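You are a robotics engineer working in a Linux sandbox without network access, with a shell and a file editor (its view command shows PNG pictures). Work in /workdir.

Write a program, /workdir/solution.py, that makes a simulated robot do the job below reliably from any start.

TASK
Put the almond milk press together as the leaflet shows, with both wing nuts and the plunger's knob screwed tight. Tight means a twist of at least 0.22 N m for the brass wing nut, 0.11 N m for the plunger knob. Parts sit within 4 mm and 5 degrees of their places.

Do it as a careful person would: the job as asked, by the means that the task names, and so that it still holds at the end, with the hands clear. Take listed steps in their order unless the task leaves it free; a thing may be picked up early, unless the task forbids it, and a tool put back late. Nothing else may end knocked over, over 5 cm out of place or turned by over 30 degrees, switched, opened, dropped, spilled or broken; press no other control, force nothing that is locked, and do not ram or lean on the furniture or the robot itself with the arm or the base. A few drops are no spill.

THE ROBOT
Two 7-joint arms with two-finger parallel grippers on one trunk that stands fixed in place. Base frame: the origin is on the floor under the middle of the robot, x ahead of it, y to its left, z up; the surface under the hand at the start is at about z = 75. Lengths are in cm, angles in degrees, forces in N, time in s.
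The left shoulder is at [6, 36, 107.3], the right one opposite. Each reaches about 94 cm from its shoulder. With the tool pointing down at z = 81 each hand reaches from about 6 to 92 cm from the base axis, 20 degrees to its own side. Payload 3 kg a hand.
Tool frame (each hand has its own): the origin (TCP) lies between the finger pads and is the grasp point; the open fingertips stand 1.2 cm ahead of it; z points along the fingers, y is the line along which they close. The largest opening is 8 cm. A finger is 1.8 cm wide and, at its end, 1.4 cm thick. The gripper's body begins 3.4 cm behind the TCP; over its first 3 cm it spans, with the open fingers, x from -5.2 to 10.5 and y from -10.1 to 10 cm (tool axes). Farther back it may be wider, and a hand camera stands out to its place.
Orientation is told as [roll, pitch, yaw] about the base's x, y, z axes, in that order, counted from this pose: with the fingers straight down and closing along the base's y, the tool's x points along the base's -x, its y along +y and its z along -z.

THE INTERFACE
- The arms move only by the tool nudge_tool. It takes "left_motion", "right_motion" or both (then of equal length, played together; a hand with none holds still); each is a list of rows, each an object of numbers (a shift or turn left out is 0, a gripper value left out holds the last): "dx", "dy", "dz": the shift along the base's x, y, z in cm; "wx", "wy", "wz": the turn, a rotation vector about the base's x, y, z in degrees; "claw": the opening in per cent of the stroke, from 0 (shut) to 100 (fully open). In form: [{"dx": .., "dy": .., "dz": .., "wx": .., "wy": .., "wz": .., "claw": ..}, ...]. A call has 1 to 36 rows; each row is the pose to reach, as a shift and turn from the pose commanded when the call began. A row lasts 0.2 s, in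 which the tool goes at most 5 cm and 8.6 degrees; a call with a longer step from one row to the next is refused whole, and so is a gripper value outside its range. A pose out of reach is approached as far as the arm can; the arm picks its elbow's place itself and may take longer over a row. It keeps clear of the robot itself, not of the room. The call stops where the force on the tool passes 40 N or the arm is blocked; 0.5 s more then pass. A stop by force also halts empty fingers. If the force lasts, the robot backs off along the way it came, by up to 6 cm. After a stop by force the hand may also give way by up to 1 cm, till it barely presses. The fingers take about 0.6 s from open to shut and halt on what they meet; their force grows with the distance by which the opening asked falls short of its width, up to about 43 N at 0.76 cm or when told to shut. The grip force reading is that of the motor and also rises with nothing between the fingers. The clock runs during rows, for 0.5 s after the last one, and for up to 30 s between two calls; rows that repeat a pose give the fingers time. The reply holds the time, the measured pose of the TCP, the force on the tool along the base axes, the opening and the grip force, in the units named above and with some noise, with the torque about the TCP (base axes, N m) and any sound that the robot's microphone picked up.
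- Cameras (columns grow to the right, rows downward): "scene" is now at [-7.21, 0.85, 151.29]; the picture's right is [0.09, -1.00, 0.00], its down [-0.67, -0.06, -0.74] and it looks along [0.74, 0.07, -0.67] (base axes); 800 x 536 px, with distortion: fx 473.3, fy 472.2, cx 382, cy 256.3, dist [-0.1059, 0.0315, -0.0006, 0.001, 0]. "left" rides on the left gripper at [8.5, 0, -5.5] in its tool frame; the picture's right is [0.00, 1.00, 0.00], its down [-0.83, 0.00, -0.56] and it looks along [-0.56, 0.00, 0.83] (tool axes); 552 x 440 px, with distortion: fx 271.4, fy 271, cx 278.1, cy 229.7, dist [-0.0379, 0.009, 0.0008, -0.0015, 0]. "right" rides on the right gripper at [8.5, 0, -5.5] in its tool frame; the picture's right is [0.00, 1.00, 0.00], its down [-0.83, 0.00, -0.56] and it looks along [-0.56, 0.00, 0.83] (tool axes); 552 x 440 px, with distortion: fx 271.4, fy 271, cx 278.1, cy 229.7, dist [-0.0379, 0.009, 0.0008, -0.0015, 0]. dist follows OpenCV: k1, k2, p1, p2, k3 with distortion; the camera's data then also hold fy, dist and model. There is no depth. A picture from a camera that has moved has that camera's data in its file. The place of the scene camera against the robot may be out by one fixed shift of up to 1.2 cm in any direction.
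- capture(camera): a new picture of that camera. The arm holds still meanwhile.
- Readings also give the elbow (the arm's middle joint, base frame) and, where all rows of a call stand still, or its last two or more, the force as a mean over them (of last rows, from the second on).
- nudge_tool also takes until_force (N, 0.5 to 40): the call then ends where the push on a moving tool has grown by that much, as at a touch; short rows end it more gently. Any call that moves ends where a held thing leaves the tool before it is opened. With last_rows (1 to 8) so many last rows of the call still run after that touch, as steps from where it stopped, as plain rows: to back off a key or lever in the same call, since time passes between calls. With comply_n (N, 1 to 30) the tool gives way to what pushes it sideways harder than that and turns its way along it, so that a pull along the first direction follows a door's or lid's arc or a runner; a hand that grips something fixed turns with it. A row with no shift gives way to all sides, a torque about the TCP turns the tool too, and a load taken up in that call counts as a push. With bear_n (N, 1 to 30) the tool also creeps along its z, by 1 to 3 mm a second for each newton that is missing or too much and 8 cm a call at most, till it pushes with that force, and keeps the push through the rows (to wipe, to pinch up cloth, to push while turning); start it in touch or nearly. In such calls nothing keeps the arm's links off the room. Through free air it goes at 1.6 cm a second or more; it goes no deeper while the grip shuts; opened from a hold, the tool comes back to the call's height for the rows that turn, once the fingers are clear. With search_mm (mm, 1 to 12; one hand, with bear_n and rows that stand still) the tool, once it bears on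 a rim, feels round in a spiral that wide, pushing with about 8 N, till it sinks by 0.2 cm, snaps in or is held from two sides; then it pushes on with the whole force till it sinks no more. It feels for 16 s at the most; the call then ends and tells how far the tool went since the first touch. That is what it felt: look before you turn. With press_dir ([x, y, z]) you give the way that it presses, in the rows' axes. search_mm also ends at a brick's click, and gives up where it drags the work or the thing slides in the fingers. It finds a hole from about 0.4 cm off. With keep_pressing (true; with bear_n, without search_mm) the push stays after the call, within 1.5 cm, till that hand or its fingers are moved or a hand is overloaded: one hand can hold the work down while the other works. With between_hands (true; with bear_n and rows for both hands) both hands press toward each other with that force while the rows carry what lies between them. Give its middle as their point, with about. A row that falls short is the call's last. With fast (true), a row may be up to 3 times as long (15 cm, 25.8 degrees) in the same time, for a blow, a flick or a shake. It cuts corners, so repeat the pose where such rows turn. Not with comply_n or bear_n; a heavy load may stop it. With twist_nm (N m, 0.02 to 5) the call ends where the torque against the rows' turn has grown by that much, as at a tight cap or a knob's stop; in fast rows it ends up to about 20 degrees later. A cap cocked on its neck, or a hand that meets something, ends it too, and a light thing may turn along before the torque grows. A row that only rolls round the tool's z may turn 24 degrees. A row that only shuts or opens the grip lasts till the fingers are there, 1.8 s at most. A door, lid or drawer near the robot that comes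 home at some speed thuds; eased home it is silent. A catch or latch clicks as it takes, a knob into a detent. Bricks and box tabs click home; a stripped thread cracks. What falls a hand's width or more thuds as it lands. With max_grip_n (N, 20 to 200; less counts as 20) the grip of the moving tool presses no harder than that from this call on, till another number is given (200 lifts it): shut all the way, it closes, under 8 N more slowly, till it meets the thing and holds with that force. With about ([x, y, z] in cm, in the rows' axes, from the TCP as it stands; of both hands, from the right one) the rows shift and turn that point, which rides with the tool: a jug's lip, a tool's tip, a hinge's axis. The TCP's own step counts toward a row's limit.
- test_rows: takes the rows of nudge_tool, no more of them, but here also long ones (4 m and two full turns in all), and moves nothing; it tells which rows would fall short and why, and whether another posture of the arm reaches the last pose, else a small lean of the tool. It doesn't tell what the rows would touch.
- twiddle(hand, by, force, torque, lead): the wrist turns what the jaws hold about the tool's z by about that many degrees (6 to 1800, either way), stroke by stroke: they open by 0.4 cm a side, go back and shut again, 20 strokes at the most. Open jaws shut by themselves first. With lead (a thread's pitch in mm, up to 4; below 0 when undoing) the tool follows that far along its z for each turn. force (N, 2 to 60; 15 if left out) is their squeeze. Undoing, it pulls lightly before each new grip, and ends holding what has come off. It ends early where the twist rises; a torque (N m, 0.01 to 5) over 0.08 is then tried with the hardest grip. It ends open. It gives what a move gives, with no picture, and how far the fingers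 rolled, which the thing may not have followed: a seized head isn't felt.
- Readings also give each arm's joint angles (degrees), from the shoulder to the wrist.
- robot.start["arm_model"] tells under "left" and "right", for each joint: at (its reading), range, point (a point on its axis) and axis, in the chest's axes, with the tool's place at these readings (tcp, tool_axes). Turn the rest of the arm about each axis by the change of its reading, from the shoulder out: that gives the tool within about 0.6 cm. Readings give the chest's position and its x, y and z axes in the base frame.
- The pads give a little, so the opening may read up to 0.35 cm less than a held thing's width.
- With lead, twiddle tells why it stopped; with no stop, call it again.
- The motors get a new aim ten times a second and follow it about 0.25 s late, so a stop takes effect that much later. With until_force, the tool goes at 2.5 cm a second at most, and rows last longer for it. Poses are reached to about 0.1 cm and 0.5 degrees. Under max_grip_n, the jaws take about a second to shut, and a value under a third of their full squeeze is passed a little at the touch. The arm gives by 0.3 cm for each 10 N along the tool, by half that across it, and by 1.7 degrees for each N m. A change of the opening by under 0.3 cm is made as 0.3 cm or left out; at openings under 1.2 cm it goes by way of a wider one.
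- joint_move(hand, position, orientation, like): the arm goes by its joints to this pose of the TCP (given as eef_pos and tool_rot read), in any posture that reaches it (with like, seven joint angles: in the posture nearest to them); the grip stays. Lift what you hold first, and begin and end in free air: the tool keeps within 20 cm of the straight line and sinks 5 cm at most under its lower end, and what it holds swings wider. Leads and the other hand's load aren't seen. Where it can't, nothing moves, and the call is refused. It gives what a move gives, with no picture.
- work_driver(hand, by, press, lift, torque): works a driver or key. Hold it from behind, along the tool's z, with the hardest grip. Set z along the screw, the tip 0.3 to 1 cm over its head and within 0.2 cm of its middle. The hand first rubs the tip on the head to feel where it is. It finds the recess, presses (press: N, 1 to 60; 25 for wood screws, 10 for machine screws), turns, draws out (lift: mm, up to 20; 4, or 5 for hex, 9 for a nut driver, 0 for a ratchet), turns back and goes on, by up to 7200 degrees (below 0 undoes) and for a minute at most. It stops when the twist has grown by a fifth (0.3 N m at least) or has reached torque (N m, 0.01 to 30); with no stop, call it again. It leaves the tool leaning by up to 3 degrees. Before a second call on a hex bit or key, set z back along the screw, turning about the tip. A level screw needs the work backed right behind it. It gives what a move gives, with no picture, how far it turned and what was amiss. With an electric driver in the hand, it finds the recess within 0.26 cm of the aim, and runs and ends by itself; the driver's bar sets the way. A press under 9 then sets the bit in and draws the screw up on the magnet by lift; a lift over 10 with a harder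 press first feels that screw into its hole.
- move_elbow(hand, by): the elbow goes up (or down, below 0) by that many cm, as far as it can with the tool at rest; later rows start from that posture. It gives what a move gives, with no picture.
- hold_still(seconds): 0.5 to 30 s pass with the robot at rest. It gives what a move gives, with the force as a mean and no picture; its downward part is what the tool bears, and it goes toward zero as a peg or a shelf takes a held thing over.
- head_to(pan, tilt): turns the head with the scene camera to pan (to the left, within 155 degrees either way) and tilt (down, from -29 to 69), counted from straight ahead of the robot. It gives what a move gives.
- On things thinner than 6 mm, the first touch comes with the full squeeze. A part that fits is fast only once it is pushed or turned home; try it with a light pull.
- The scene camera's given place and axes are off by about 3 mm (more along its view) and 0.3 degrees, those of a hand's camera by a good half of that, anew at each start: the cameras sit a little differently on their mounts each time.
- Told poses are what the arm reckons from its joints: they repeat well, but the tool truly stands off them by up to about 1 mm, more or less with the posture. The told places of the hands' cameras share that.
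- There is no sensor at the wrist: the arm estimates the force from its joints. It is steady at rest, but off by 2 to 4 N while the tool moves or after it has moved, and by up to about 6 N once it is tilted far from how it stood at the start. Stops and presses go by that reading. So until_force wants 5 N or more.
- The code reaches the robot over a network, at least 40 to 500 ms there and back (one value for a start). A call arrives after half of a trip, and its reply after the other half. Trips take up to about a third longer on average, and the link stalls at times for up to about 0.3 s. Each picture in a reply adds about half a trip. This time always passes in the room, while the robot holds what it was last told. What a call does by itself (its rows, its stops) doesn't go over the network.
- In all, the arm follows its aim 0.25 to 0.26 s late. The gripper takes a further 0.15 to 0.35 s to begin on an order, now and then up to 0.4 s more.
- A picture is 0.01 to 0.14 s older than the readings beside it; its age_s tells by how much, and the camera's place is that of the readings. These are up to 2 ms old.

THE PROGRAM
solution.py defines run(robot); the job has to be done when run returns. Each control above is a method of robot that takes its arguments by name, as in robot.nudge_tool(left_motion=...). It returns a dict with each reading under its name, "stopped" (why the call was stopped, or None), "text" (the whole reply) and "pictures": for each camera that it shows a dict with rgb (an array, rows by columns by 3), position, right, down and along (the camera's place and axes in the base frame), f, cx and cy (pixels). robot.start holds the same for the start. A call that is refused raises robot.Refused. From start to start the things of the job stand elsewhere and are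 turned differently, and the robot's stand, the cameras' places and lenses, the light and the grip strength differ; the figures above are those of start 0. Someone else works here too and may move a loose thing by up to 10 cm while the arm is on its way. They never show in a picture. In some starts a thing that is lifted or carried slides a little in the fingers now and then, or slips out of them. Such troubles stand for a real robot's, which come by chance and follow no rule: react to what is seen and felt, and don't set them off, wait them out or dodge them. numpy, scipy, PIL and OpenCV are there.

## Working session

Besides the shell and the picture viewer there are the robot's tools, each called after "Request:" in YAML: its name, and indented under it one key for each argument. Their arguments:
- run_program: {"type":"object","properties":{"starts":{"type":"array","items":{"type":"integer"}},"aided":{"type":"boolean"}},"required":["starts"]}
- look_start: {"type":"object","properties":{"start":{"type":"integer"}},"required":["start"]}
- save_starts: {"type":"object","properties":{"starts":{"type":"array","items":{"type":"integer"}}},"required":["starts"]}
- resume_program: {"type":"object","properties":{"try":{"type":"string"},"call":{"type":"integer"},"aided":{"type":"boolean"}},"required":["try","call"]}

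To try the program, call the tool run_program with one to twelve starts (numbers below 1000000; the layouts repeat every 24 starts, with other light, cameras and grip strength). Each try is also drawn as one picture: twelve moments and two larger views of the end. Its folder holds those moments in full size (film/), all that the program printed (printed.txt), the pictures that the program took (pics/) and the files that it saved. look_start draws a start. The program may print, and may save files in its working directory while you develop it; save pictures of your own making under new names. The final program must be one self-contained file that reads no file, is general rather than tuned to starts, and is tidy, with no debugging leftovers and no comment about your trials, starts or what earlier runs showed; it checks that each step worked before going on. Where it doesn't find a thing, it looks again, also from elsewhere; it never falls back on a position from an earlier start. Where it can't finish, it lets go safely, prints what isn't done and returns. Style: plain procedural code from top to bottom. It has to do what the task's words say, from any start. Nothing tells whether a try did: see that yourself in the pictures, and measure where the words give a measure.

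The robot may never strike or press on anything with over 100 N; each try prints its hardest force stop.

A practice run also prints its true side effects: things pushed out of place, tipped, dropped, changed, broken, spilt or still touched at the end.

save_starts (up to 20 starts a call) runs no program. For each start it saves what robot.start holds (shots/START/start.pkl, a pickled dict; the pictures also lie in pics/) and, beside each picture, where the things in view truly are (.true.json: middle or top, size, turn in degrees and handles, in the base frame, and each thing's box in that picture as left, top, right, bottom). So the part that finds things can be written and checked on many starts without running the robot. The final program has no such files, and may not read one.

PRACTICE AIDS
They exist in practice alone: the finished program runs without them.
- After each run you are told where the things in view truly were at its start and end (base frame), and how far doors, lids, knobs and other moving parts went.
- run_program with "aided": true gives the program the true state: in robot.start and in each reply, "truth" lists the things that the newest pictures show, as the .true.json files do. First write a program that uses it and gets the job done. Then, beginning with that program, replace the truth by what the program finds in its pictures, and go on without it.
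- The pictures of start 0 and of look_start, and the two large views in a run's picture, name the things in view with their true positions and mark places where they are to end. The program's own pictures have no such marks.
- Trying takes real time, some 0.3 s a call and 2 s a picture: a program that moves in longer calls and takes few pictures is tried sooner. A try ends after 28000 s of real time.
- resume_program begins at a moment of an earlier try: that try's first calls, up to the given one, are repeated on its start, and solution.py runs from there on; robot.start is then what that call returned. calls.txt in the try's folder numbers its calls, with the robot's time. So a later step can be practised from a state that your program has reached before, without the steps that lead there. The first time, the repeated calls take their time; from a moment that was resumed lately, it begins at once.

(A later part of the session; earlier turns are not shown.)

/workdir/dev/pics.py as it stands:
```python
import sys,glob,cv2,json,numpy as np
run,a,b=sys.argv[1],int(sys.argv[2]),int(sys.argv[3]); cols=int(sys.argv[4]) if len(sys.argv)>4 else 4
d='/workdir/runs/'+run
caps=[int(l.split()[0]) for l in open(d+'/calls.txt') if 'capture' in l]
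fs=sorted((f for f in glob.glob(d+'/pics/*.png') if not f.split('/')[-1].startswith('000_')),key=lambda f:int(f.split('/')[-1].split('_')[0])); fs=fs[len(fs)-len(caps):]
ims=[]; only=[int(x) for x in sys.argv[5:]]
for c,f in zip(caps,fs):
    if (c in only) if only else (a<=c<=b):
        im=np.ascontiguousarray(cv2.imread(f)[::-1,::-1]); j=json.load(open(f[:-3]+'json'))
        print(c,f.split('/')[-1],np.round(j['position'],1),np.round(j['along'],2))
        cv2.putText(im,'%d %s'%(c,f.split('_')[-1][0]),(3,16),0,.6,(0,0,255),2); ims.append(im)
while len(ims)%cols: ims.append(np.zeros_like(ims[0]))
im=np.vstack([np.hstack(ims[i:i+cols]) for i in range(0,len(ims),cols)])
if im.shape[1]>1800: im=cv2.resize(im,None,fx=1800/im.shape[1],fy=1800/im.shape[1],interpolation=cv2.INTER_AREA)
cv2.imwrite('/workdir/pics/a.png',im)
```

```bash
cd /workdir; cat src/70_job.py
```

```text
# ---------------------------------------------------------------- taking parts and putting them in

# The height over the table at which each part comes to rest; for nuts and knob, before they are screwed on.
SEAT_HEIGHT = dict(bowl=2.2, stand=2.6, disc=3.8, cylinder=4.0, plunger=4.0, sleeve=2.2, crossbar=15.0, nut=17.35, knob=20.4)
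ROD_TOP = 20.75

# How far above that height a part may seem to stop and still be down; where it catches it stops higher.
STOPS_SHORT = dict(disc=0.3, cylinder=0.3, sleeve=6.0, nut=0.33, knob=0.25)
SITS_IN = dict(disc="stand", cylinder="stand", plunger="cylinder", knob="crossbar")

# The parts that are built in, with their poses in the frame of the press.
BUILT = {}


def seat_of(name):
    """A part's place in the frame of the press. Of two alike, the one further left takes the left post."""
    kind = kind_of(name)
    if kind not in ("sleeve", "nut"):
        return shift(*BUILT.get(SITS_IN.get(kind), np.eye(4))[:2, 3], SEAT_HEIGHT[kind])
    twin = kind + (" 2" if name.endswith("1") else " 1")
    side = -BUILT[twin][0, 3] if twin in BUILT else (WORLD[name][1, 3] - WORLD[twin][1, 3]) * WORLD["press"][1, 0]
    return shift(np.copysign(POST_X, side), 0, SEAT_HEIGHT[kind])


def look_closely(robot, name):
    """Measures a part from above, from two sides."""
    place, hand = middle_of(name), HANDS[int(middle_of(name)[1] < 0)]
    views = [view for side in (-6, 6) if (view := look_from_above(robot, hand, place + side * Y, TABLE + 24))]
    if not views or not locate(name, views):
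        search(robot, name)


def get_ready(robot, name, seat, aside):
    """Brings an open hand over a part and measures the part; gives the hand, its grasp and the goals that this serves."""
    near, spare_goals, measured, plan = {}, None, False, None
    for attempt in range(8):
        goals = [] if aside else [seat_goal(name, seat)]
        cost, hand, tool, served = best_pick(name, goals, near)
        if cost > DETOUR + 4:
            spare_goals = stopovers(name, seat) if spare_goals is None else spare_goals
            cost, hand, tool, served = best_pick(name, goals + spare_goals, near)
        if measured and hand in near and is_near(tool_pose(hand), shift(z=PEEK) @ tool, 2, 15):
            return hand, tool, served
        if measured and is_near(plan["part"], WORLD[name], 0.3, 6):
            return plan["hand"], shift(*(middle_of(name) - middle_of(name, plan["part"]))) @ plan["tool"], plan["served"]
        measured = False
        if hand is None:
            (search if attempt % 2 else look_closely)(robot, name)
            spare_goals = None
            continue
        near, plan = {hand: shift(z=PEEK) @ tool}, dict(hand=hand, tool=tool, served=served, part=WORLD[name])
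        down = cross_over(robot, hand, near[hand], OPENING[kind_of(name)])
        if down is None:
            continue
        views = [look(robot, hand)]
        if notice_changes(views[0]):
            spare_goals = None
            continue
        if len(down) > 1:
            if follow(robot, hand, down):
                continue
            views.append(look(robot, hand))
        measured = locate(name, views)
        if not measured:
            search(robot, name)
    raise Stuck(f"found no way to take the {name}")


def level_nut(robot, hand, name, tool):
    """Presses on both wings of a nut that lies with one wing down, as the fingers would miss that one."""
    tip = apply(tool, (-0.9 * np.clip(8 * tool[2, 0], -1, 1), 0, 1.2))
    set_jaws(robot, hand, FORK)
    if move_exactly(robot, hand, shift(*(apply(WORLD[name], 0.7 * Z) - tip + 2.2 * Z)) @ tool):
        feel_down(robot, hand, 2.1, 0.2)
        WORLD[name] = levelled("nut", WORLD[name])
    rise(robot, hand, tool[2, 3] + PEEK - tool_pose(hand)[2, 3])


def close_on(robot, hand, tool, squeeze):
    """Comes down to a grasp and shuts the fingers; tells whether they hold something."""
    height = 0.85 * PEEK
    if not move_exactly(robot, hand, shift(z=height) @ tool) or feel_down(robot, hand, height, 0.4) > 0.4:
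        return False
    set_jaws(robot, hand, 0, max_grip_n=squeeze)
    return holds_something(hand)


def lift(robot, hand):
    """Lifts the held part. Near the table's edge it is drawn in meanwhile, as it could roll off there."""
    start = tool_pose(hand)
    from_edge = apply(inverse(WORLD["leaflet"]), middle_of(LOAD["name"]))[0] + TABLE_EDGE
    for inward in (10 - from_edge, 6 - from_edge):
        clear = shift(z=BOARD_TOP + 0.8) @ start
        way = line_between(clear, shift(*(inward * WORLD["leaflet"][:3, 0] + PEEK * Z)) @ start, 0.8)
        room = room_along(hand, np.array(way + [shift(z=height) @ way[-1] for height in SWEEP]), opening_of(hand), LOAD)
        if inward > 1 and room.min() > 0.5 and room[-4:].min() > 2 and strain(hand, np.array(way)).max() < 1:
            return follow(robot, hand, line_between(start, clear, 0.8) + way)
    return rise(robot, hand, PEEK, 0.8)


def take(robot, name, seat, aside):
    """Picks a part up; gives the goals that its grip serves, or None if the grasp failed."""
    kind = kind_of(name)
    hand, tool, goals = get_ready(robot, name, seat, aside)
    wings = WORLD[name][:3, 0]
    if kind == "nut" and abs(tilt_of(WORLD[name]) - 90) < 15 and abs(wings[2]) > 0.13 and abs(wings @ tool[:3, 1]) > 0.9:
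        level_nut(robot, hand, name, tool)
        hand, tool, goals = get_ready(robot, name, seat, aside)
    # A nut that isn't taken by both wings could shoot out of a hard grip, so it is held lightly.
    pinched = kind == "nut" and abs(WORLD[name][:3, 0] @ tool[:3, 1]) < 0.95
    if not close_on(robot, hand, tool, LIGHT_GRIP if pinched else FULL_GRIP):
        MISSES.append(tool)
        set_jaws(robot, hand, OPENING[kind])
        rise(robot, hand, tool[2, 3] + PEEK - tool_pose(hand)[2, 3])
        if len(MISSES) % 3 == 0:
            search(robot, name)
        return None
    if kind == "sleeve" and tilt_of(WORLD[name]) < 10:
        WORLD["peg " + name] = WORLD[name]
    if kind in REVERSIBLE and (tool[:3, 3] - middle_of(name)) @ WORLD[name][:3, 2] < 0:
        WORLD[name] = WORLD[name] @ look_alikes(kind)[-1]
    LOAD.update(name=name, hand=hand, grip=inverse(tool_pose(hand)) @ WORLD[name])
    lift(robot, hand)
    if holds_something(hand) and not measure_load(look(robot, hand)) and kind in SCREWED:
        return stopovers(name, seat)
    return goals


def still_held():
    """Whether the part is still in the fingers; if not, it is taken to be under where it was last."""
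    if LOAD and not holds_something(LOAD["hand"]):
        WORLD[LOAD["name"]] = tool_pose(LOAD["hand"]) @ LOAD["grip"]
        LOAD.clear()
    return bool(LOAD)


def let_go(robot):
    name, hand = LOAD["name"], LOAD["hand"]
    WORLD[name] = tool_pose(hand) @ LOAD["grip"]
    LOAD.clear()
    set_jaws(robot, hand, OPENING[kind_of(name)])
    rise(robot, hand, PEEK)


def best_goal(goals):
    """Of some goals, the one that suits the grip best, and the tool pose there; or None."""
    name, hand, choices = LOAD["name"], LOAD["hand"], [(np.inf, None, None)]
    for goal in goals:
        raised = dict(goal, pose=shift(z=0 if goal["final"] else 0.8) @ goal["pose"])
        tools, costs = best_tool_poses(hand, name, raised, inverse(LOAD["grip"])[None])
        choices.append((costs[0], goal, tools[0]))
    return min(choices, key=lambda choice: choice[0])[1:]


def set_aside(robot, tool):
    """Sets the held part down on a board."""
    hand = LOAD["hand"]
    if travel(robot, hand, shift(z=1.5) @ tool) and still_held():
        feel_down(robot, hand, 3.4, 0.2)
        let_go(robot)


def put_down(robot):
    """Sets the held part down on a free spot, just as it is held."""
    name, hand = LOAD["name"], LOAD["hand"]
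    for spot in free_spots(name)[:1]:
        way = (spot - middle_of(name, tool_pose(hand) @ LOAD["grip"])) * (1, 1, 0)
        travel(robot, hand, shift(*way) @ tool_pose(hand))
    feel_down(robot, hand, tool_pose(hand)[2, 3] - TABLE, 0.5)
    let_go(robot)


def tool_for(seat):
    """The tool pose, nearest to the present one, that has the held part in its seat, or on the rod if that was measured."""
    if "rod" in LOAD:
        seat = pose_at(LOAD["rod"] + seat[2, 3] * Z)
    part = tool_pose(LOAD["hand"]) @ LOAD["grip"]
    place = WORLD["press"] @ seat @ shift(z=EARLY.get(kind_of(LOAD["name"]), 0))
    if LOAD["name"] == "crossbar":
        axes = place @ turn(Z, 180 * (part[:3, 0] @ place[:3, 0] < 0))
    else:
        axes = aligning(part[:3, 2], Z) @ part
    return pose_at(place[:3, 3], axes[:3, :3]) @ inverse(LOAD["grip"])


def measure_rod(view):
    """Notes where the tip of the plunger's rod stands in the frame of the press."""
    expected = WORLD["press"] @ shift(*BUILT.get("crossbar", BUILT["plunger"])[:2, 3], ROD_TOP)
    load = [(kind_of(LOAD["name"]), WORLD[LOAD["name"]])]
    pose, score = fit("tip", expected, [view], load, (5, 3, 2, 1.5), (0.2, 0.2, 0.003, 0.02, 0.02, 0.02))
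    LOAD["rod"] = apply(inverse(WORLD["press"]), (pose if score > SURE else expected)[:3, 3]) * (1, 1, 0)


def hover(robot, seat, tool):
    """Brings the held part over its seat, looking at both from high up first; tells whether it got there."""
    name, hand = LOAD["name"], LOAD["hand"]
    above = shift(z=RISE[kind_of(name)]) @ tool
    # The crossbar would hide the press from the camera, so it stops beside it.
    beside = 8 * np.copysign(1, -tool[0, 1]) * tool[:3, 1] * (name == "crossbar")
    down = cross_over(robot, hand, shift(*(beside + 2 * Z)) @ above)
    if down is None or not still_held():
        return False
    view = look(robot, hand)
    measure_load(view)
    if notice_changes(view, [name]):
        return False
    if not locate_press(view):
        search(robot, "press")
        return False
    if name in ("crossbar", "knob"):
        measure_rod(view)
    target = shift(z=RISE[kind_of(name)]) @ tool_for(seat)
    if not is_near(target, above, 1.5, 8):
        return False
    stopped = follow(robot, hand, line_between(tool_pose(hand), shift(z=0.8) @ target, 2.0))
    blocked = stopped or feel_down(robot, hand, 0.8) > 0.3
    if still_held() and blocked:
        MISSES.append(tool)
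    return still_held() and not blocked


def line_up(robot, seat):
    """Lines the hovering part up by sight; tells whether that worked."""
    name, hand = LOAD["name"], LOAD["hand"]
    for _ in range(3):
        view = look(robot, hand)
        if not measure_load(view):
            return False
        if name != "crossbar":
            locate_press(view)
        target = shift(z=RISE[kind_of(name)]) @ tool_for(seat)
        if not move_exactly(robot, hand, target):
            return False
        if is_near(view["tool"], target, 0.5, 3):
            return True
    return False


def insert(robot, seat):
    """Lowers the lined-up part, feeling for the way in where it catches; tells whether it is to be let go."""
    name, hand = LOAD["name"], LOAD["hand"]
    kind, start = kind_of(name), tool_pose(hand)
    floor = start[2, 3] - RISE[kind]
    # The crossbar takes the rod first, and then draws it over till the posts line up too.
    if name == "crossbar" and feel_down(robot, hand, 2.8) < 0.2:
        LOAD.pop("rod")
        move(robot, hand, at_height(tool_for(seat), tool_pose(hand)[2, 3]), 0.2)
    for searches_left in range(3 if name == "crossbar" else 1, -1, -1):
        feel_down(robot, hand, tool_pose(hand)[2, 3] - floor + 0.4, 0.3 if RISE[kind] < 5 else 0.45)
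        short = tool_pose(hand)[2, 3] - floor
        # A nut or the knob that meets nothing has gone past its thread.
        if kind in SCREWED and short < -0.3 and not READING["stopped"]:
            break
        if short > (0.1 if kind in SCREWED else STOPS_SHORT.get(kind, 0.5)):
            short = feel_down(robot, hand, short + 0.5, *(0.1, 15) if short < 0.9 else (0.3, 10)) - 0.5
        if short < STOPS_SHORT.get(kind, 0.5) or not holds_something(hand):
            return True
        if searches_left:
            command(robot, "nudge_tool", **{hand + "_motion": [{"dx": 0}] * 3}, bear_n=10, search_mm=3, press_dir=[0, 0, -1])
    # A part that won't come off again is better let go and looked at than pulled.
    return bool(move(robot, hand, at_height(tool_pose(hand), start[2, 3] + 1), 0.4, until_force=9))


def is_seated(name, seat, views):
    """Measures a part at its seat; tells whether it sits there."""
    kind, place = kind_of(name), apply(WORLD["press"], seat[:3, 3])
    upright = pose_at(place, (aligning(WORLD[name][:3, 2], Z) @ WORLD[name])[:3, :3])
    starts = [start @ turn(Z, heading) for start in (upright, at_height(pose_at(WORLD[name][:3, 3], upright[:3, :3]), place[2]))
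              for heading in range(0, 180 if kind == "nut" else 1, 15)]
    pose, score = best_of([fit_among(name, start, views, (0.5, 0.5, 0.02, 3, 3, 10), (6, 4, 2.5, 1.5)) for start in starts])
    if score < (SEEN if kind == "disc" else SURE):
        perched = best_of([fit_among(name, shift(z=0.5) @ upright @ turn(Z, heading) @ turn(X, tilt), views,
                                     (0.5, 0.5, 0.3, 8, 8, 20), (8, 5, 3, 1.5))
                           for tilt in (0, 10) for heading in range(0, 360, 45)])
        pose, score = perched if perched[1] > score + 0.1 else (pose, score)
    WORLD[name] = pose
    # The foot of a sleeve is hard to place from above, but one that stands this near its post is on it.
    off = (pose[:3, 3] - place) * ((0.4, 0.4, 1) if kind == "sleeve" else 1)
    return score > SEEN and np.linalg.norm(off) < 0.4 and tilt_of(pose) < (10 if kind in SCREWED else 4)


def check_seated(robot, hand, name, seat):
    """Looks at a part that was just let go, if need be from a second side; tells whether it sits in its place."""
    first = look(robot, hand)
    locate_press(first)
    if is_seated(name, seat, [first]):
        return True
    place = apply(WORLD["press"], seat[:3, 3])
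    second = look_from_above(robot, hand, place, max(place[2] + 9, TABLE + 26))
    return bool(second) and locate_press(second) and is_seated(name, seat, [first, second])


def carry(robot, name, seat, aside=False):
    """Takes a part once, to its seat or else to a board; tells whether it is seated."""
    goals = take(robot, name, seat, aside)
    hand = LOAD.get("hand")
    for attempt in range(7):
        if not still_held():
            break
        goal, tool = best_goal([seat_goal(name, seat) if goal["final"] else goal for goal in goals])
        if goal is None and not any(goal["final"] for goal in goals):
            break
        if goal is None or attempt == 4:
            goals = stopovers(name, seat)
        elif not goal["final"]:
            set_aside(robot, tool)
            # The knob may roll or tip over where it is set down, so it is searched for.
            if not LOAD and name != "knob":
                return False
        elif hover(robot, seat, tool) and line_up(robot, seat) and insert(robot, seat):
            let_go(robot)
            return check_seated(robot, hand, name, seat)
    if still_held():
        put_down(robot)
    if goals is None:
        return False
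    # A part that slipped right over its seat may have fallen into it.
    over_seat = np.linalg.norm((WORLD[name] - WORLD["press"] @ seat)[:2, 3]) < 1.5
    if over_seat and check_seated(robot, hand, name, seat):
        return True
    search(robot, name)
    return False


def join_to_press(name, seat):
    """From now on the part is looked for, and steered round, as a piece of the press."""
    local = inverse(WORLD["press"]) @ WORLD.pop(name)
    offset = np.clip(local[:2, 3] - seat[:2, 3], -0.3, 0.3) * (kind_of(name) not in ("sleeve", "crossbar", "nut", "knob"))
    BUILT[name] = shift(*offset) @ seat @ turn(Z, heading_of(local[:3, 0]) * (name != "crossbar"))
    SHAPES["press"] = joined(SHAPES["press"], SHAPES[kind_of(name)], BUILT[name])


def build_in(robot, name):
    kind, seat = kind_of(name), seat_of(name)
    for _ in range(12):
        if carry(robot, name, seat) and (kind not in SCREWED or screw_on(robot, name, seat)):
            join_to_press(name, shift(z=-SCREWED.get(kind, 0)) @ seat)
            return
    raise Stuck(f"the {name} would not go into its place")


def clear_ahead(robot):
    """Moves small parts away that would be hard to reach beside the finished press."""
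    for name in [name for name in ("nut 1", "nut 2", "knob") if name in WORLD]:
        if np.linalg.norm(middle_of(name)[:2] - WORLD["press"][:2, 3]) > 22:
            continue
        cost_now, world, press = taking_cost(name), dict(WORLD), SHAPES["press"]
        for other in PARTS[:PARTS.index("crossbar") + 1]:
            if other in world:
                sides = (-POST_X, POST_X) if kind_of(other) == "sleeve" else (0,)
                for x in sides:
                    SHAPES["press"] = joined(SHAPES["press"], SHAPES[kind_of(other)], shift(x, 0, SEAT_HEIGHT[kind_of(other)]))
                del WORLD[other]
        cost_then = taking_cost(name)
        WORLD.update(world)
        SHAPES["press"] = press
        if cost_then > max(cost_now + 1.5, 5):
            carry(robot, name, seat_of(name), aside=True)


def cost_of_site(press):
    """The cost of building with the base at a pose: for turning the nuts and the knob, and for taking the parts near it."""
    before, others = WORLD["press"], [name for name in WORLD if name != "press"]
    points = np.vstack([apply(WORLD[name], SHAPES[kind_of(name)]["edges"][::3, :3]) for name in others])
    if distance_to("press", press, points).min() < min(distance_to("press", before, points).min(), 1.2):
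        return np.inf
    WORLD["press"] = press
    taking = sum(min(taking_cost(name), 15) for name in PARTS if np.linalg.norm(middle_of(name)[:2] - before[:2, 3]) < 20)
    WORLD["press"] = before
    turning = max(turning_hand(place)[1] for place in apply(press, [(POST_X, 0, 23), (-POST_X, 0, 23), (0, 0, 27)]))
    return taking + 30 * max(turning - 0.7, 0)


def make_room(robot):
    """Slides the base a little by its posts, if the hands could not do their work where it stands."""
    if cost_of_site(WORLD["press"]) < 4:
        return
    ways = [way for way in lattice((0, -2, -3, -4), (0, -1.5, 1.5, -3, 3), (0,)) if np.linalg.norm(way) < 4.3]
    way = min(ways, key=lambda way: cost_of_site(shift(*way) @ WORLD["press"]) + 0.2 * np.linalg.norm(way) + 4 * way.any())
    wanted = shift(*way) @ WORLD["press"]
    for x in (POST_X, -POST_X) if way.any() else ():
        top = (x, 0, POST_TOP - 1.8)
        hand = turning_hand(apply(WORLD["press"], top))[0]
        tools = pose_at(apply(WORLD["press"], top)) @ np.array([grip for grip, _ in grasps((0, 0, 0), X, -Z, LEANS)])
        costs = pose_costs(hand, tools, 3.0, PEEK)
        tool = tools[costs.argmin()]
        if np.isinf(costs.min()) or not travel(robot, hand, shift(z=PEEK) @ tool, 3.0) or not locate_press(look(robot, hand)):
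            continue
        if move_exactly(robot, hand, shift(*(apply(WORLD["press"], top) - apply(tool, 0.35 * Z))) @ shift(z=PEEK) @ tool):
            if feel_down(robot, hand, PEEK, 0.5) < 0.4:
                set_jaws(robot, hand, 0)
                drawn = apply(wanted, top) - apply(WORLD["press"], top)
                move(robot, hand, shift(*drawn) @ tool_pose(hand), 0.3, until_force=25)
                WORLD["press"] = shift(*drawn / 2) @ WORLD["press"]
            set_jaws(robot, hand, 3.0)
            rise(robot, hand, 2 * PEEK)
            pose, score = find("press", [look(robot, hand)], around(middle_of("press"), 5))
            note("press", pose) if score > SURE else search(robot, "press")
```

```bash
cd /workdir; sed -n 255,292p runs/044_start134/calls.txt | cut -c1-260; cat dev/lib.py | head -120
```

```text
255 520.0 s capture
256 524.3 s nudge_tool
257 525.3 s nudge_tool
258 525.6 s capture
259 528.1 s nudge_tool
260 529.1 s nudge_tool
261 529.4 s capture
262 550.2 s nudge_tool
263 550.5 s capture
264 553.6 s nudge_tool
265 556.7 s nudge_tool
266 557.0 s capture
267 558.5 s nudge_tool
268 558.9 s capture
269 564.7 s nudge_tool
270 565.7 s nudge_tool
271 566.7 s nudge_tool
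272 570.1 s nudge_tool
273 572.5 s nudge_tool
274 573.8 s nudge_tool
275 576.1 s hold_still
276 581.4 s nudge_tool
277 582.6 s nudge_tool
278 583.6 s nudge_tool
279 583.9 s capture
280 586.5 s nudge_tool
281 587.5 s nudge_tool
282 587.7 s capture
283 608.1 s nudge_tool
284 608.4 s capture
285 611.7 s nudge_tool
286 614.4 s nudge_tool
287 614.6 s capture
288 616.5 s nudge_tool
289 616.7 s capture
290 622.5 s nudge_tool
291 623.4 s nudge_tool
292 624.4 s nudge_tool
import glob,pickle,json,sys,time
for f in sorted(glob.glob('/workdir/src/*.py')): exec(compile(open(f).read(),f,'exec'))
np.set_printoptions(suppress=True,precision=3,linewidth=160)
def told_pose(pic):
    A=np.array([pic['right'],pic['down'],pic['along']],float).T
    return pose_at(pic['position'],Rotation.from_matrix(A).as_matrix())
def sheet(ims,cols,path='/workdir/pics/a.png'):
    ims=list(ims)
    while len(ims)%cols: ims.append(np.zeros_like(ims[0]))
    cv2.imwrite(path,np.vstack([np.hstack(ims[i:i+cols]) for i in range(0,len(ims),cols)]))
def overlay(view,items,size=440,others=(),half=None,text='',flip=True,draw=True):
    pts=np.vstack([to_pixels(view,apply(p,SHAPES[k]['edges'][::3,:3])) for k,p in items[:1]])
    c=(pts.min(0)+pts.max(0))/2; half=half or max(12,(pts.max(0)-pts.min(0)).max()*0.6)
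    s=size/(2*half)*(-1 if flip and view['rgb'].shape[1]<700 else 1)
    M=np.array([[s,0,size/2-s*c[0]],[0,s,size/2-s*c[1]]])
    im=cv2.warpAffine(np.ascontiguousarray(view['rgb'][...,::-1]),M,(size,size),flags=cv2.INTER_CUBIC)
    for k,p in items if draw else ():
        e=seen_edges(k,p,view,others)
        if not len(e): continue
        sup=edge_support(view,p,e)
        for u,q in zip((to_pixels(view,apply(p,e[:,:3]))-c)*s+size/2,sup):
            cv2.circle(im,(int(u[0]*16),int(u[1]*16)),18,(0,255,0) if q>.5 else (0,0,255),-1,cv2.LINE_AA,4)
    cv2.putText(im,text,(3,14),0,0.5,(255,0,0),1,cv2.LINE_AA)
    return im
def true_pose(kind,c,yaw=0,lying=False):
    R=turn(Z,yaw)@(turn(X,90) if lying else np.eye(4))
    return pose_at(c)@R@pose_at(-SHAPES[kind]['middle'])
def load_log(run):
    d=sorted(glob.glob(f'/workdir/runs/{run}*'))[-1]
    L=pickle.load(open(d+'/log.pkl','rb')); a,b=pickle.load(open(d+'/fix.pkl','rb')); CAMERA_FIX.update(a)
    for e in L: e['view']=hand_view(e['hand'],e['pic'],e['opening']) if e['hand']!='scene' else make_view(e['pic'],e['pose'])
    return L
def raw(e,size=None):
    im=np.ascontiguousarray(e['pic']['rgb'][::-1,::-1,::-1] if e['hand']!='scene' else e['pic']['rgb'][...,::-1])
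    im=cv2.resize(im,size or (552,440),interpolation=cv2.INTER_CUBIC); cv2.putText(im,e['tag'],(3,14),0,.5,(0,0,255),1); return im
def load_run(d):
    L=pickle.load(open(d+'/log.pkl','rb')); a,b=pickle.load(open(d+'/fix.pkl','rb'))[:2]; CAMERA_FIX.update(a)
    for e in L[::-1]:
        if e['hand']!='scene': COLOUR_CAST[e['hand']]=colour_cast(e['pic']['rgb'])
    for e in L: e['view']=hand_view(e['hand'],e['pic'],e['opening']) if e['hand']!='scene' else make_view(e['pic'],e['pose'])
    return L
NAMES={'press base':'base','milk bowl':'bowl','white sieve stand':'stand','sieve disc':'disc','perforated cylinder':'cylinder','plunger':'plunger','walnut crossbar':'crossbar','black spacer sleeve':'sleeve','plunger knob':'knob','brass wing nut':'nut','drying board':'board','press leaflet':'leaflet'}
def truths(L):
    out=[]
    for e in L:
        for t in e['truth'] or []:
            if t['name'] in NAMES and not any(o['name']==t['name'] and np.linalg.norm(np.subtract(o['centre'],t['centre']))<1.5 for o in out): out.append(dict(t,kind=NAMES[t['name']]))
    return out
def flat_pose(t): return shift(t['centre'][0],t['centre'][1],t['foot_top_z'][0])@turn(Z,t['yaw'])
def load_trace(run):
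    d='/workdir/runs/'+run; T=pickle.load(open(d+'/trace.pkl','rb')); CAMERA_FIX.update(T['fix']); COLOUR_CAST.update(T['cast'])
    fs=sorted((f for f in glob.glob(d+'/pics/*.png') if not f.split('/')[-1].startswith('000_')),key=lambda f:int(f.split('/')[-1].split('_')[0]))
    fs=fs[len(fs)-len(T['looks']):]
    T['files']=fs; T['dir']=d
    return T
def trace_view(T,call):
    i=[l['call'] for l in T['looks']].index(call); l=T['looks'][i]
    pic=dict(l['pic'],rgb=cv2.imread(T['files'][i])[...,::-1].copy())
    WORLD.clear(); WORLD.update(l['world']); BUILT.clear(); BUILT.update(l['built']); LOAD.clear(); LOAD.update(l['load'])
    SHAPES['press']=SHAPES['base']
    for n,p in BUILT.items(): SHAPES['press']=joined(SHAPES['press'],SHAPES[kind_of(n)],p)
    v=hand_view(l['hand'],pic,l['opening']); v['truth']=l['truth']; v['tag']=l['tag']; v['hand']=l['hand']; v['opening']=l['opening']
    return v
def full(v,items=(),text=''):
    im=np.ascontiguousarray(v['rgb'][...,::-1])
    for k,p in items:
        e=seen_edges(k,p,v)
        if not len(e): continue
        for u,q in zip(to_pixels(v,apply(p,e[:,:3])),edge_support(v,p,e)):
            cv2.circle(im,(int(u[0]*16),int(u[1]*16)),12,(0,255,0) if q>.5 else (0,0,255),-1,cv2.LINE_AA,4)
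    if (v['pose'][:3,1]@Z)>0.3 or abs(v['tool'][2,2])>.7: im=np.ascontiguousarray(im[::-1,::-1])
    cv2.putText(im,text,(3,14),0,0.5,(255,0,0),1,cv2.LINE_AA); return im
def load_state(run,tag):
    T=load_trace(run); s=[s for s in T['states'] if s['tag']==tag][0]
    WORLD.clear(); WORLD.update(s['world']); SHAPES['press']=SHAPES['base']; BUILT.clear(); BUILT.update(s['built'])
    for n,p in s['built'].items(): SHAPES['press']=joined(SHAPES['press'],SHAPES[kind_of(n)],p)
    return T
def clean_run(run):
    d='/workdir/runs/'+run
    def pic(f): return dict(json.load(open(f[:-3]+'json')),rgb=cv2.imread(f)[...,::-1].copy())
    for h in HANDS: calibrate_hand_camera(h,pic(f'{d}/pics/000_{h}.png'))
    caps=[int(l.split()[0]) for l in open(d+'/calls.txt') if 'capture' in l]
    fs=sorted((f for f in glob.glob(d+'/pics/*.png') if not f.split('/')[-1].startswith('000_')),key=lambda f:int(f.split('/')[-1].split('_')[0])); fs=dict(zip(caps,fs[len(fs)-len(caps):]))
    def view(c,opening=5.0): return hand_view(fs[c].split('_')[-1][:-4],pic(fs[c]),opening)
    return caps,view
def nominal(x,y,yaw,upto,nuts={}):
    WORLD.clear(); BUILT.clear(); LOAD.clear(); WORLD['press']=shift(x,y,75)@turn(Z,yaw); SHAPES['press']=SHAPES['base']
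    for n in PARTS[:PARTS.index(upto)+1]:
        k=kind_of(n); px={'sleeve 1':POST_X,'sleeve 2':-POST_X}.get(n,0); h=0
        if k=='nut': px,h=nuts[n]
        BUILT[n]=shift(px,0,SEAT_HEIGHT[k]-SCREWED.get(k,0))@turn(Z,h); SHAPES['press']=joined(SHAPES['press'],SHAPES[k],BUILT[n])
def ptxt(p): return '%s yaw %.1f'%(p[:3,3].round(2),heading_of(p[:3,0]))
```

```bash
cd /workdir; cat src/30_arm.py; sed -n 1,201p src/60_track.py
```

```text
# ---------------------------------------------------------------- the arm and the hand

DOWN = np.diag([-1.0, 1.0, -1.0, 1.0])
SIDE = dict(left=1, right=-1)
UPPER_ARM, FOREARM, WRIST_OFFSET, WRIST_TO_TCP = 32.66, 39.28, 8.8, 20.7
FULL_OPENING = 8.0


def balls(xs, ys, zs, radius):
    return np.array([(x, y, z, radius) for x in xs for y in ys for z in zs], float)


FINGER = np.vstack([balls((-0.6, 0, 0.6), (0.3, 1.1), (-0.3, 0.3, 0.9), 0.3), balls((-0.5, 0.5), (1.45,), (-1.4,), 0.5),
                    balls((-0.3, 0.3), (1.7,), (-2.6,), 0.8)])
HAND_BODY = np.vstack([balls((-1.1, 1.1), np.linspace(-9.3, 9.3, 14), (-4.3,), 0.9),
                       balls((0,), np.linspace(-8.2, 8.2, 10), (-6.2, -9), 2.1),
                       balls((-4.8, -3.3), (-1.3, 0, 1.3), (-4.95, -6.3, -7.7), 0.5),
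                       balls((9.1,), (0,), (-6.4,), 2.1), balls((4, 6), (0,), (-8.5,), 1.0),
                       balls((-2.2, 2.2), (-2.2, 2.2), (-12.5,), 1.7), balls((0,), (-7, 7), (-13,), 2.3),
                       balls((-1.3, 1.3), (-4.8,), (-12.6,), 2.2),
                       balls((0,), (0,), (-15, -19, -23, -27), 4.7)])


def hand_balls(opening):
    """The hand as balls (x, y, z, radius) in the tool's frame."""
    finger = FINGER + (0, opening / 2, 0, 0)
    return np.vstack([finger, finger * (1, -1, 1, 1), HAND_BODY])


def posture(hand, poses):
    """How the arm stands, elbow up, for each of some tool poses."""
    shoulder = np.array([6, 36 * SIDE[hand], 107.3])
    pointing = poses[:, :3, 2]
    hub = poses[:, :3, 3] - WRIST_TO_TCP * pointing

    def square_to(vectors, axes):
        return unit(vectors - axes * np.sum(vectors * axes, 1, keepdims=True))

    def signed_angle(a, b, axes):
        return np.degrees(np.arctan2(np.sum(np.cross(a, b) * axes, 1), np.sum(a * b, 1)))

    outward = square_to(hub - shoulder + 20 * Z, pointing)
    for _ in range(8):
        wrist = hub - WRIST_OFFSET * outward
        span = np.linalg.norm(wrist - shoulder, axis=1, keepdims=True)
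        ahead = (wrist - shoulder) / span
        above = square_to(Z, ahead)
        cosine = np.clip((UPPER_ARM ** 2 + span ** 2 - FOREARM ** 2) / (2 * UPPER_ARM * span), -1, 1)
        elbow = shoulder + UPPER_ARM * (cosine * ahead + np.sqrt(1 - cosine ** 2) * above)
        hinge = np.cross(above, ahead)
        forearm = unit(unit(wrist - elbow) + 0.215 * np.cross(hinge, unit(wrist - elbow)))
        # With the wrist nearly straight the elbow gives way, and the wrist keeps to the arm's plane.
        across = forearm - pointing * np.sum(forearm * pointing, 1, keepdims=True)
        straight = np.maximum(0.45 - np.linalg.norm(across, axis=1, keepdims=True), 0)
        outward = unit(outward + 2 * unit(across + 2 * straight * np.cross(pointing, hinge)))
    bend_axis = np.cross(outward, pointing)
    roll = SIDE[hand] * signed_angle(-poses[:, :3, 0], outward, pointing)
    return dict(span=span[:, 0], wrist=wrist, forearm=forearm, inward=-SIDE[hand] * bend_axis,
                swing=signed_angle(hinge, bend_axis, forearm), bend=signed_angle(forearm, pointing, bend_axis),
                roll=(roll + 225) % 360 - 225)


def strain(hand, poses):
    """0 where the arm is at ease, 1 and more where it is out of reach or at a joint's limit."""
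    arm = posture(hand, poses)
    return np.max([0 * arm["span"], (arm["span"] - 65) / 6.2, (34 - arm["span"]) / 8, (30 - arm["bend"]) / 35,
                   (arm["bend"] - 135) / 25, (np.abs(arm["swing"]) - 70) / 45, (np.abs(arm["roll"] + 45) - 110) / 40], 0)


def arm_balls(hand, poses, opening):
    """The centres of the balls of hand, wrist and forearm for each pose, and their radii."""
    arm, local = posture(hand, poses), hand_balls(opening)
    links = np.array([(0, 0, 5.8), (0, 4, 5.8), (0, 8, 5.6), (8, 8, 5), (16, 6, 5.5), (24, 0, 6.5)])
    centres = (arm["wrist"][:, None] - links[:, :1] * arm["forearm"][:, None] + links[:, 1:2] * arm["inward"][:, None])
    return np.concatenate([carried(poses, local[:, :3]), centres], 1), np.r_[local[:, 3], links[:, 2]]


def carried(poses, points):
    return points @ poses[:, :3, :3].transpose(0, 2, 1) + poses[:, None, :3, 3]


# ---------------------------------------------------------------- keeping track of things

PARTS = ("bowl", "stand", "disc", "cylinder", "plunger", "sleeve 1", "sleeve 2", "crossbar", "nut 1", "nut 2", "knob")
SEARCH_ORDER = ("press", "leaflet", "board 1", "board 2", "sleeve 1", "sleeve 2", "crossbar", "bowl", "cylinder",
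                "plunger", "stand", "disc", "knob", "nut 1", "nut 2")
SURVEY_HEIGHT = 108.0
SURVEY_STOPS = ((52, 42, -14), (72, 42, -14), (72, 14, -42), (52, 14, -42))
PARKED = {hand: shift(40, 46 * SIDE[hand], 110) @ DOWN for hand in HANDS}

# A fit counts from the score SEEN on, and is beyond doubt from SURE on.
SEEN, SURE = 0.3, 0.45


class Stuck(Exception):
    """The job can't go on."""


def holds_something(hand):
    return opening_of(hand) > 0.15


def is_wound(hand):
    """Whether the shoulder has gone round the wrong way, which leaves the arm short of reach."""
    return np.abs(READING[hand + "_joint angles"][0:3:2]).max() > 125


def cross_over(robot, hand, goal, opening=None):
    """Takes the hand to above a goal; gives the path down to it, or None if it didn't get there."""
    other = HANDS[hand == "left"]
    if goal is not PARKED[hand] and not is_near(tool_pose(other), PARKED[other], 5, 20):
        travel(robot, other, PARKED[other])
    load = LOAD if LOAD.get("hand") == hand else {}
    for _ in range(2):
        if is_wound(hand):
            unwind(robot, hand)
        spare, across, end = route(hand, tool_pose(hand), goal, opening or opening_of(hand), load)
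        if spare < -2 or follow(robot, hand, across, opening):
            return None
        if not is_wound(hand):
            break
    return line_between(tool_pose(hand), end) if is_near(tool_pose(hand), across[-1], 4, 15) else None


def unwind(robot, hand):
    """Draws the hand back, and brings the arm to standing elbow up again, high over the table."""
    rise(robot, hand, max(SURVEY_HEIGHT - tool_pose(hand)[2, 3], 0), 3.0)
    axes = (aligning(tool_pose(hand)[:3, 2], -Z) @ tool_pose(hand))[:3, :3]
    if move(robot, hand, pose_at((45, 36 * SIDE[hand], 117), axes)) or tool_pose(hand)[2, 3] < SURVEY_HEIGHT:
        return
    for ahead in ((68, 36 * SIDE[hand], 117), (60, 36 * SIDE[hand], 122), (52, 42 * SIDE[hand], 117)):
        arm = posture(hand, pose_at(ahead, axes)[None])
        with contextlib.suppress(robot.Refused):
            command(robot, "joint_move", hand=hand, position=list(ahead), orientation=READING[hand + "_tool_rot"],
                    like=[0, 15, 0, 90, 0, float(arm["bend"][0]), float(arm["roll"][0])])
            return


def travel(robot, hand, goal, opening=None):
    down = cross_over(robot, hand, goal, opening)
    return down is not None and not follow(robot, hand, down)


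def survey(robot, offset=(0, 0)):
    """Pictures of the whole table, from both hands."""
    views = []
    for x, *sides in SURVEY_STOPS:
        targets = [shift(x + offset[0], y + offset[1], SURVEY_HEIGHT) @ DOWN for y in sides]
        offsets = [offset_between(tool_pose(hand), target) for hand, target in zip(HANDS, targets)]
        count = int(np.max(np.linalg.norm(np.reshape(offsets, (2, 2, 3)), axis=2) / (4.5, 8))) + 1
        command(robot, "nudge_tool", **{hand + "_motion": [row_of(offset * (row + 1) / count) for row in range(count)]
                                        for hand, offset in zip(HANDS, offsets)})
        views += [look(robot, hand) for hand in HANDS]
    return views


def search_area(name):
    if name == "press":
        return (45, -32), (92, 32)
    press = WORLD["press"][:3, 3]
    if kind_of(name) == "board":
        return around(press + (0, 30 if name == "board 1" else -30, 0), 12)
    return around(press + (20, 0, 0), 12) if name == "leaflet" else around(press - (2, 0, 0), (24, 68))


def find_everything(robot, views):
    for offset in ((0, 0), (6, 5), (-6, -5)):
        views = views + survey(robot, offset)
        for name in SEARCH_ORDER:
            if name not in WORLD and all(first in WORLD for first in SEARCH_ORDER[:min(SEARCH_ORDER.index(name), 2)]):
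                pose, score = find(name, views, search_area(name), fallen=any(offset))
                if score > SEEN - 0.05:
                    WORLD[name] = pose
        if len(WORLD) == len(SEARCH_ORDER):
            return
    raise Stuck("could not find: " + ", ".join(name for name in SEARCH_ORDER if name not in WORLD))


def note(name, pose):
    """Notes where a thing is. As all look the same after half a turn, it is kept the way round that it was."""
    WORLD[name] = pose @ turn(Z, 180 * (pose[:3, 0] @ WORLD[name][:3, 0] < 0))


def look_from_above(robot, hand, place, height):
    """A view of a place from a height, or None if the hand can't get there."""
    target = within_reach(hand, [shift(place[0] - 6, place[1], height) @ DOWN])[0]
    return look(robot, hand) if travel(robot, hand, target) else None


def search(robot, name):
    """Finds a thing that isn't where it was: first nearby, then on the whole table."""
    last = middle_of(name)
    hand = LOAD.get("hand", HANDS[int(last[1] < 0)])
    WORLD[name] = shift(z=0 if name == "press" else -50) @ WORLD[name]
    height = SURVEY_HEIGHT + 8 * bool(LOAD)
    views = [view for side in (-9, 9) if (view := look_from_above(robot, hand, last + side * Y, height))]
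    best = find(name, views, around(last, 17), fallen=True) if views else (None, 0.0)
    if best[1] < SURE and not LOAD:
        for hand in HANDS:
            travel(robot, hand, PARKED[hand])
        best = best_of([best, find(name, survey(robot), search_area(name), fallen=True)])
    if best[1] < SEEN:
        raise Stuck(f"the {name} is lost")
    note(name, best[0])


def is_shown(name, view):
    """Whether a view shows enough of a thing to judge it by."""
    near = np.linalg.norm(middle_of(name) - view["pose"][:3, 3]) < (36 if kind_of(name) == "nut" else 48)
    return near and share_shown(name, WORLD[name], view) > (0.2 if name == "press" else 0.6)


def notice_changes(view, skip=()):
    """Follows the things that a view shows to have been moved; gives their names."""
    moved = []
    for name in ("press", *PARTS):
        if name in WORLD and name not in skip and is_shown(name, view):
            if fit_at_rest(name, WORLD[name], [view])[1] < SEEN:
                pose, score = find(name, [view], around(middle_of(name), 12))
                if score > SURE:
                    note(name, pose)
                    moved.append(name)
    return moved


def locate(name, views):
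    """Measures a loose part, a large one by the nearest views alone; tells whether they show it."""
    distances = np.array([np.linalg.norm(view["pose"][:3, 3] - middle_of(name)) for view in views])
    near = list(itertools.compress(views, (distances < 1.3 * distances.min()) | (kind_of(name) in SCREWED)))
    rough = fit_among(name, WORLD[name], views[:1], (1, 1, 0.03, 2, 2, 20), (10, 7, 4, 2.5))[0]
    best = best_of([fit_at_rest(name, start, near) for start in (WORLD[name], rough)])
    # Seen end on, the knob has the same outline from either end, so it is only searched for from high above.
    for fallen in (False, True) if name != "knob" else ():
        if best[1] < SURE or kind_of(name) == "nut":
            pose, score = find(name, views, around(middle_of(name), 2.5), fallen)
            if score > SEEN:
                pose, score = fit_at_rest(name, pose, near)
            best = (pose, score) if score > best[1] + 0.05 * fallen else best
    if best[1] < SURE and kind_of(name) == "nut":
        best = best_of([best, fit_leaning(name, best[0], views), fit_leaning(name, WORLD[name], views)])
    if best[1] > SURE - 0.08:
        note(name, best[0])
    return best[1] > SURE - 0.08


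def locate_press(view):
    """Measures the press in a view, also if it has been pushed or has turned with a nut; tells whether the view agrees."""
    others = things_near(middle_of("press"), 15, ["press"])
    if len(seen_edges("press", WORLD["press"], view, others)) < 100:
        return True
    pose, score = fit_at_rest("press", WORLD["press"], [view])
    if score < SURE + 0.05:
        pushed = [turned_about(shift(x, y) @ WORLD["press"], turn(Z, angle), middle_of("press") + (x, y, 0))
                  for x, y, angle in lattice((-1, 0, 1), (-1, 0, 1), (-6, 0, 6))]
        pushed += [turned_about(WORLD["press"], turn(Z, angle), apply(WORLD["press"], (x, 0, 0)))
                   for x in (-POST_X, POST_X) for angle in (-4, -8, -12, -16, -20)]
        found = best_of([fit("press", start, [view], (), (14, 9, 5, 2), (1, 1, 0.003, 0.02, 0.02, 5)) for start in pushed])
        found = fit_at_rest("press", found[0], [view])
        pose, score = found if found[1] > score + 0.12 else (pose, score)
    if score > SEEN:
        note("press", pose)
    return score > SEEN


def measure_load(view):
    """Measures how the part sits in the fingers; tells whether the view shows it."""
    name, tool, slack = LOAD["name"], view["tool"], (0.3, 0.3, 0.3, 5, 5, 5)
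    pose, score = fit_among(name, tool @ LOAD["grip"], [view], slack, (8, 5, 3, 2, 1.5))
    if score < 0.6:
        starts = [tool @ shift(x, 0, z) @ turn(Y, angle) @ LOAD["grip"] for x, z in ((0, 0), (0, 0.7), (0.5, 0), (-0.5, 0))
                  for angle in (0, 6, -6, 15, -15, 28, -28)]
        if kind_of(name) == "nut" and opening_of(LOAD["hand"]) < 3:
            starts += [tool @ shift(x, -LOAD["grip"][1, 3], z) @ LOAD["grip"] @ turn(Z, angle)
                       for x, z, angle in lattice((-0.4, 0, 0.4), (-1, -0.5, 0), range(30, 151, 15))]
        slid = best_of([fit_among(name, start, [view], slack, (12, 8, 5, 3, 1.5)) for start in starts[1:]])
        pose, score = slid if slid[1] > score + 0.05 else (pose, score)
    if score > SEEN:
        LOAD["grip"] = inverse(tool) @ pose
    WORLD[name] = tool @ LOAD["grip"]
    return score > SEEN
```

```bash
cd /workdir; python3 dev/pics.py 044_start134 255 289 3 255 261 263 266 268 284 && echo ok
```

```text
255 294_left.png [ 52.4   2.2 106.9] [ 0.56 -0.   -0.83]
261 300_left.png [ 52.4  11.2 113.6] [ 0.56  0.   -0.83]
263 303_left.png [ 71.9  16.2 108.9] [-0.16 -0.87 -0.47]
266 306_left.png [71.8 16.2 85.7] [-0.16 -0.87 -0.47]
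268 308_left.png [71.8 16.  81.9] [-0.16 -0.87 -0.47]
284 325_left.png [ 70.7  16.  108.9] [-0.15 -0.87 -0.47]
ok
```

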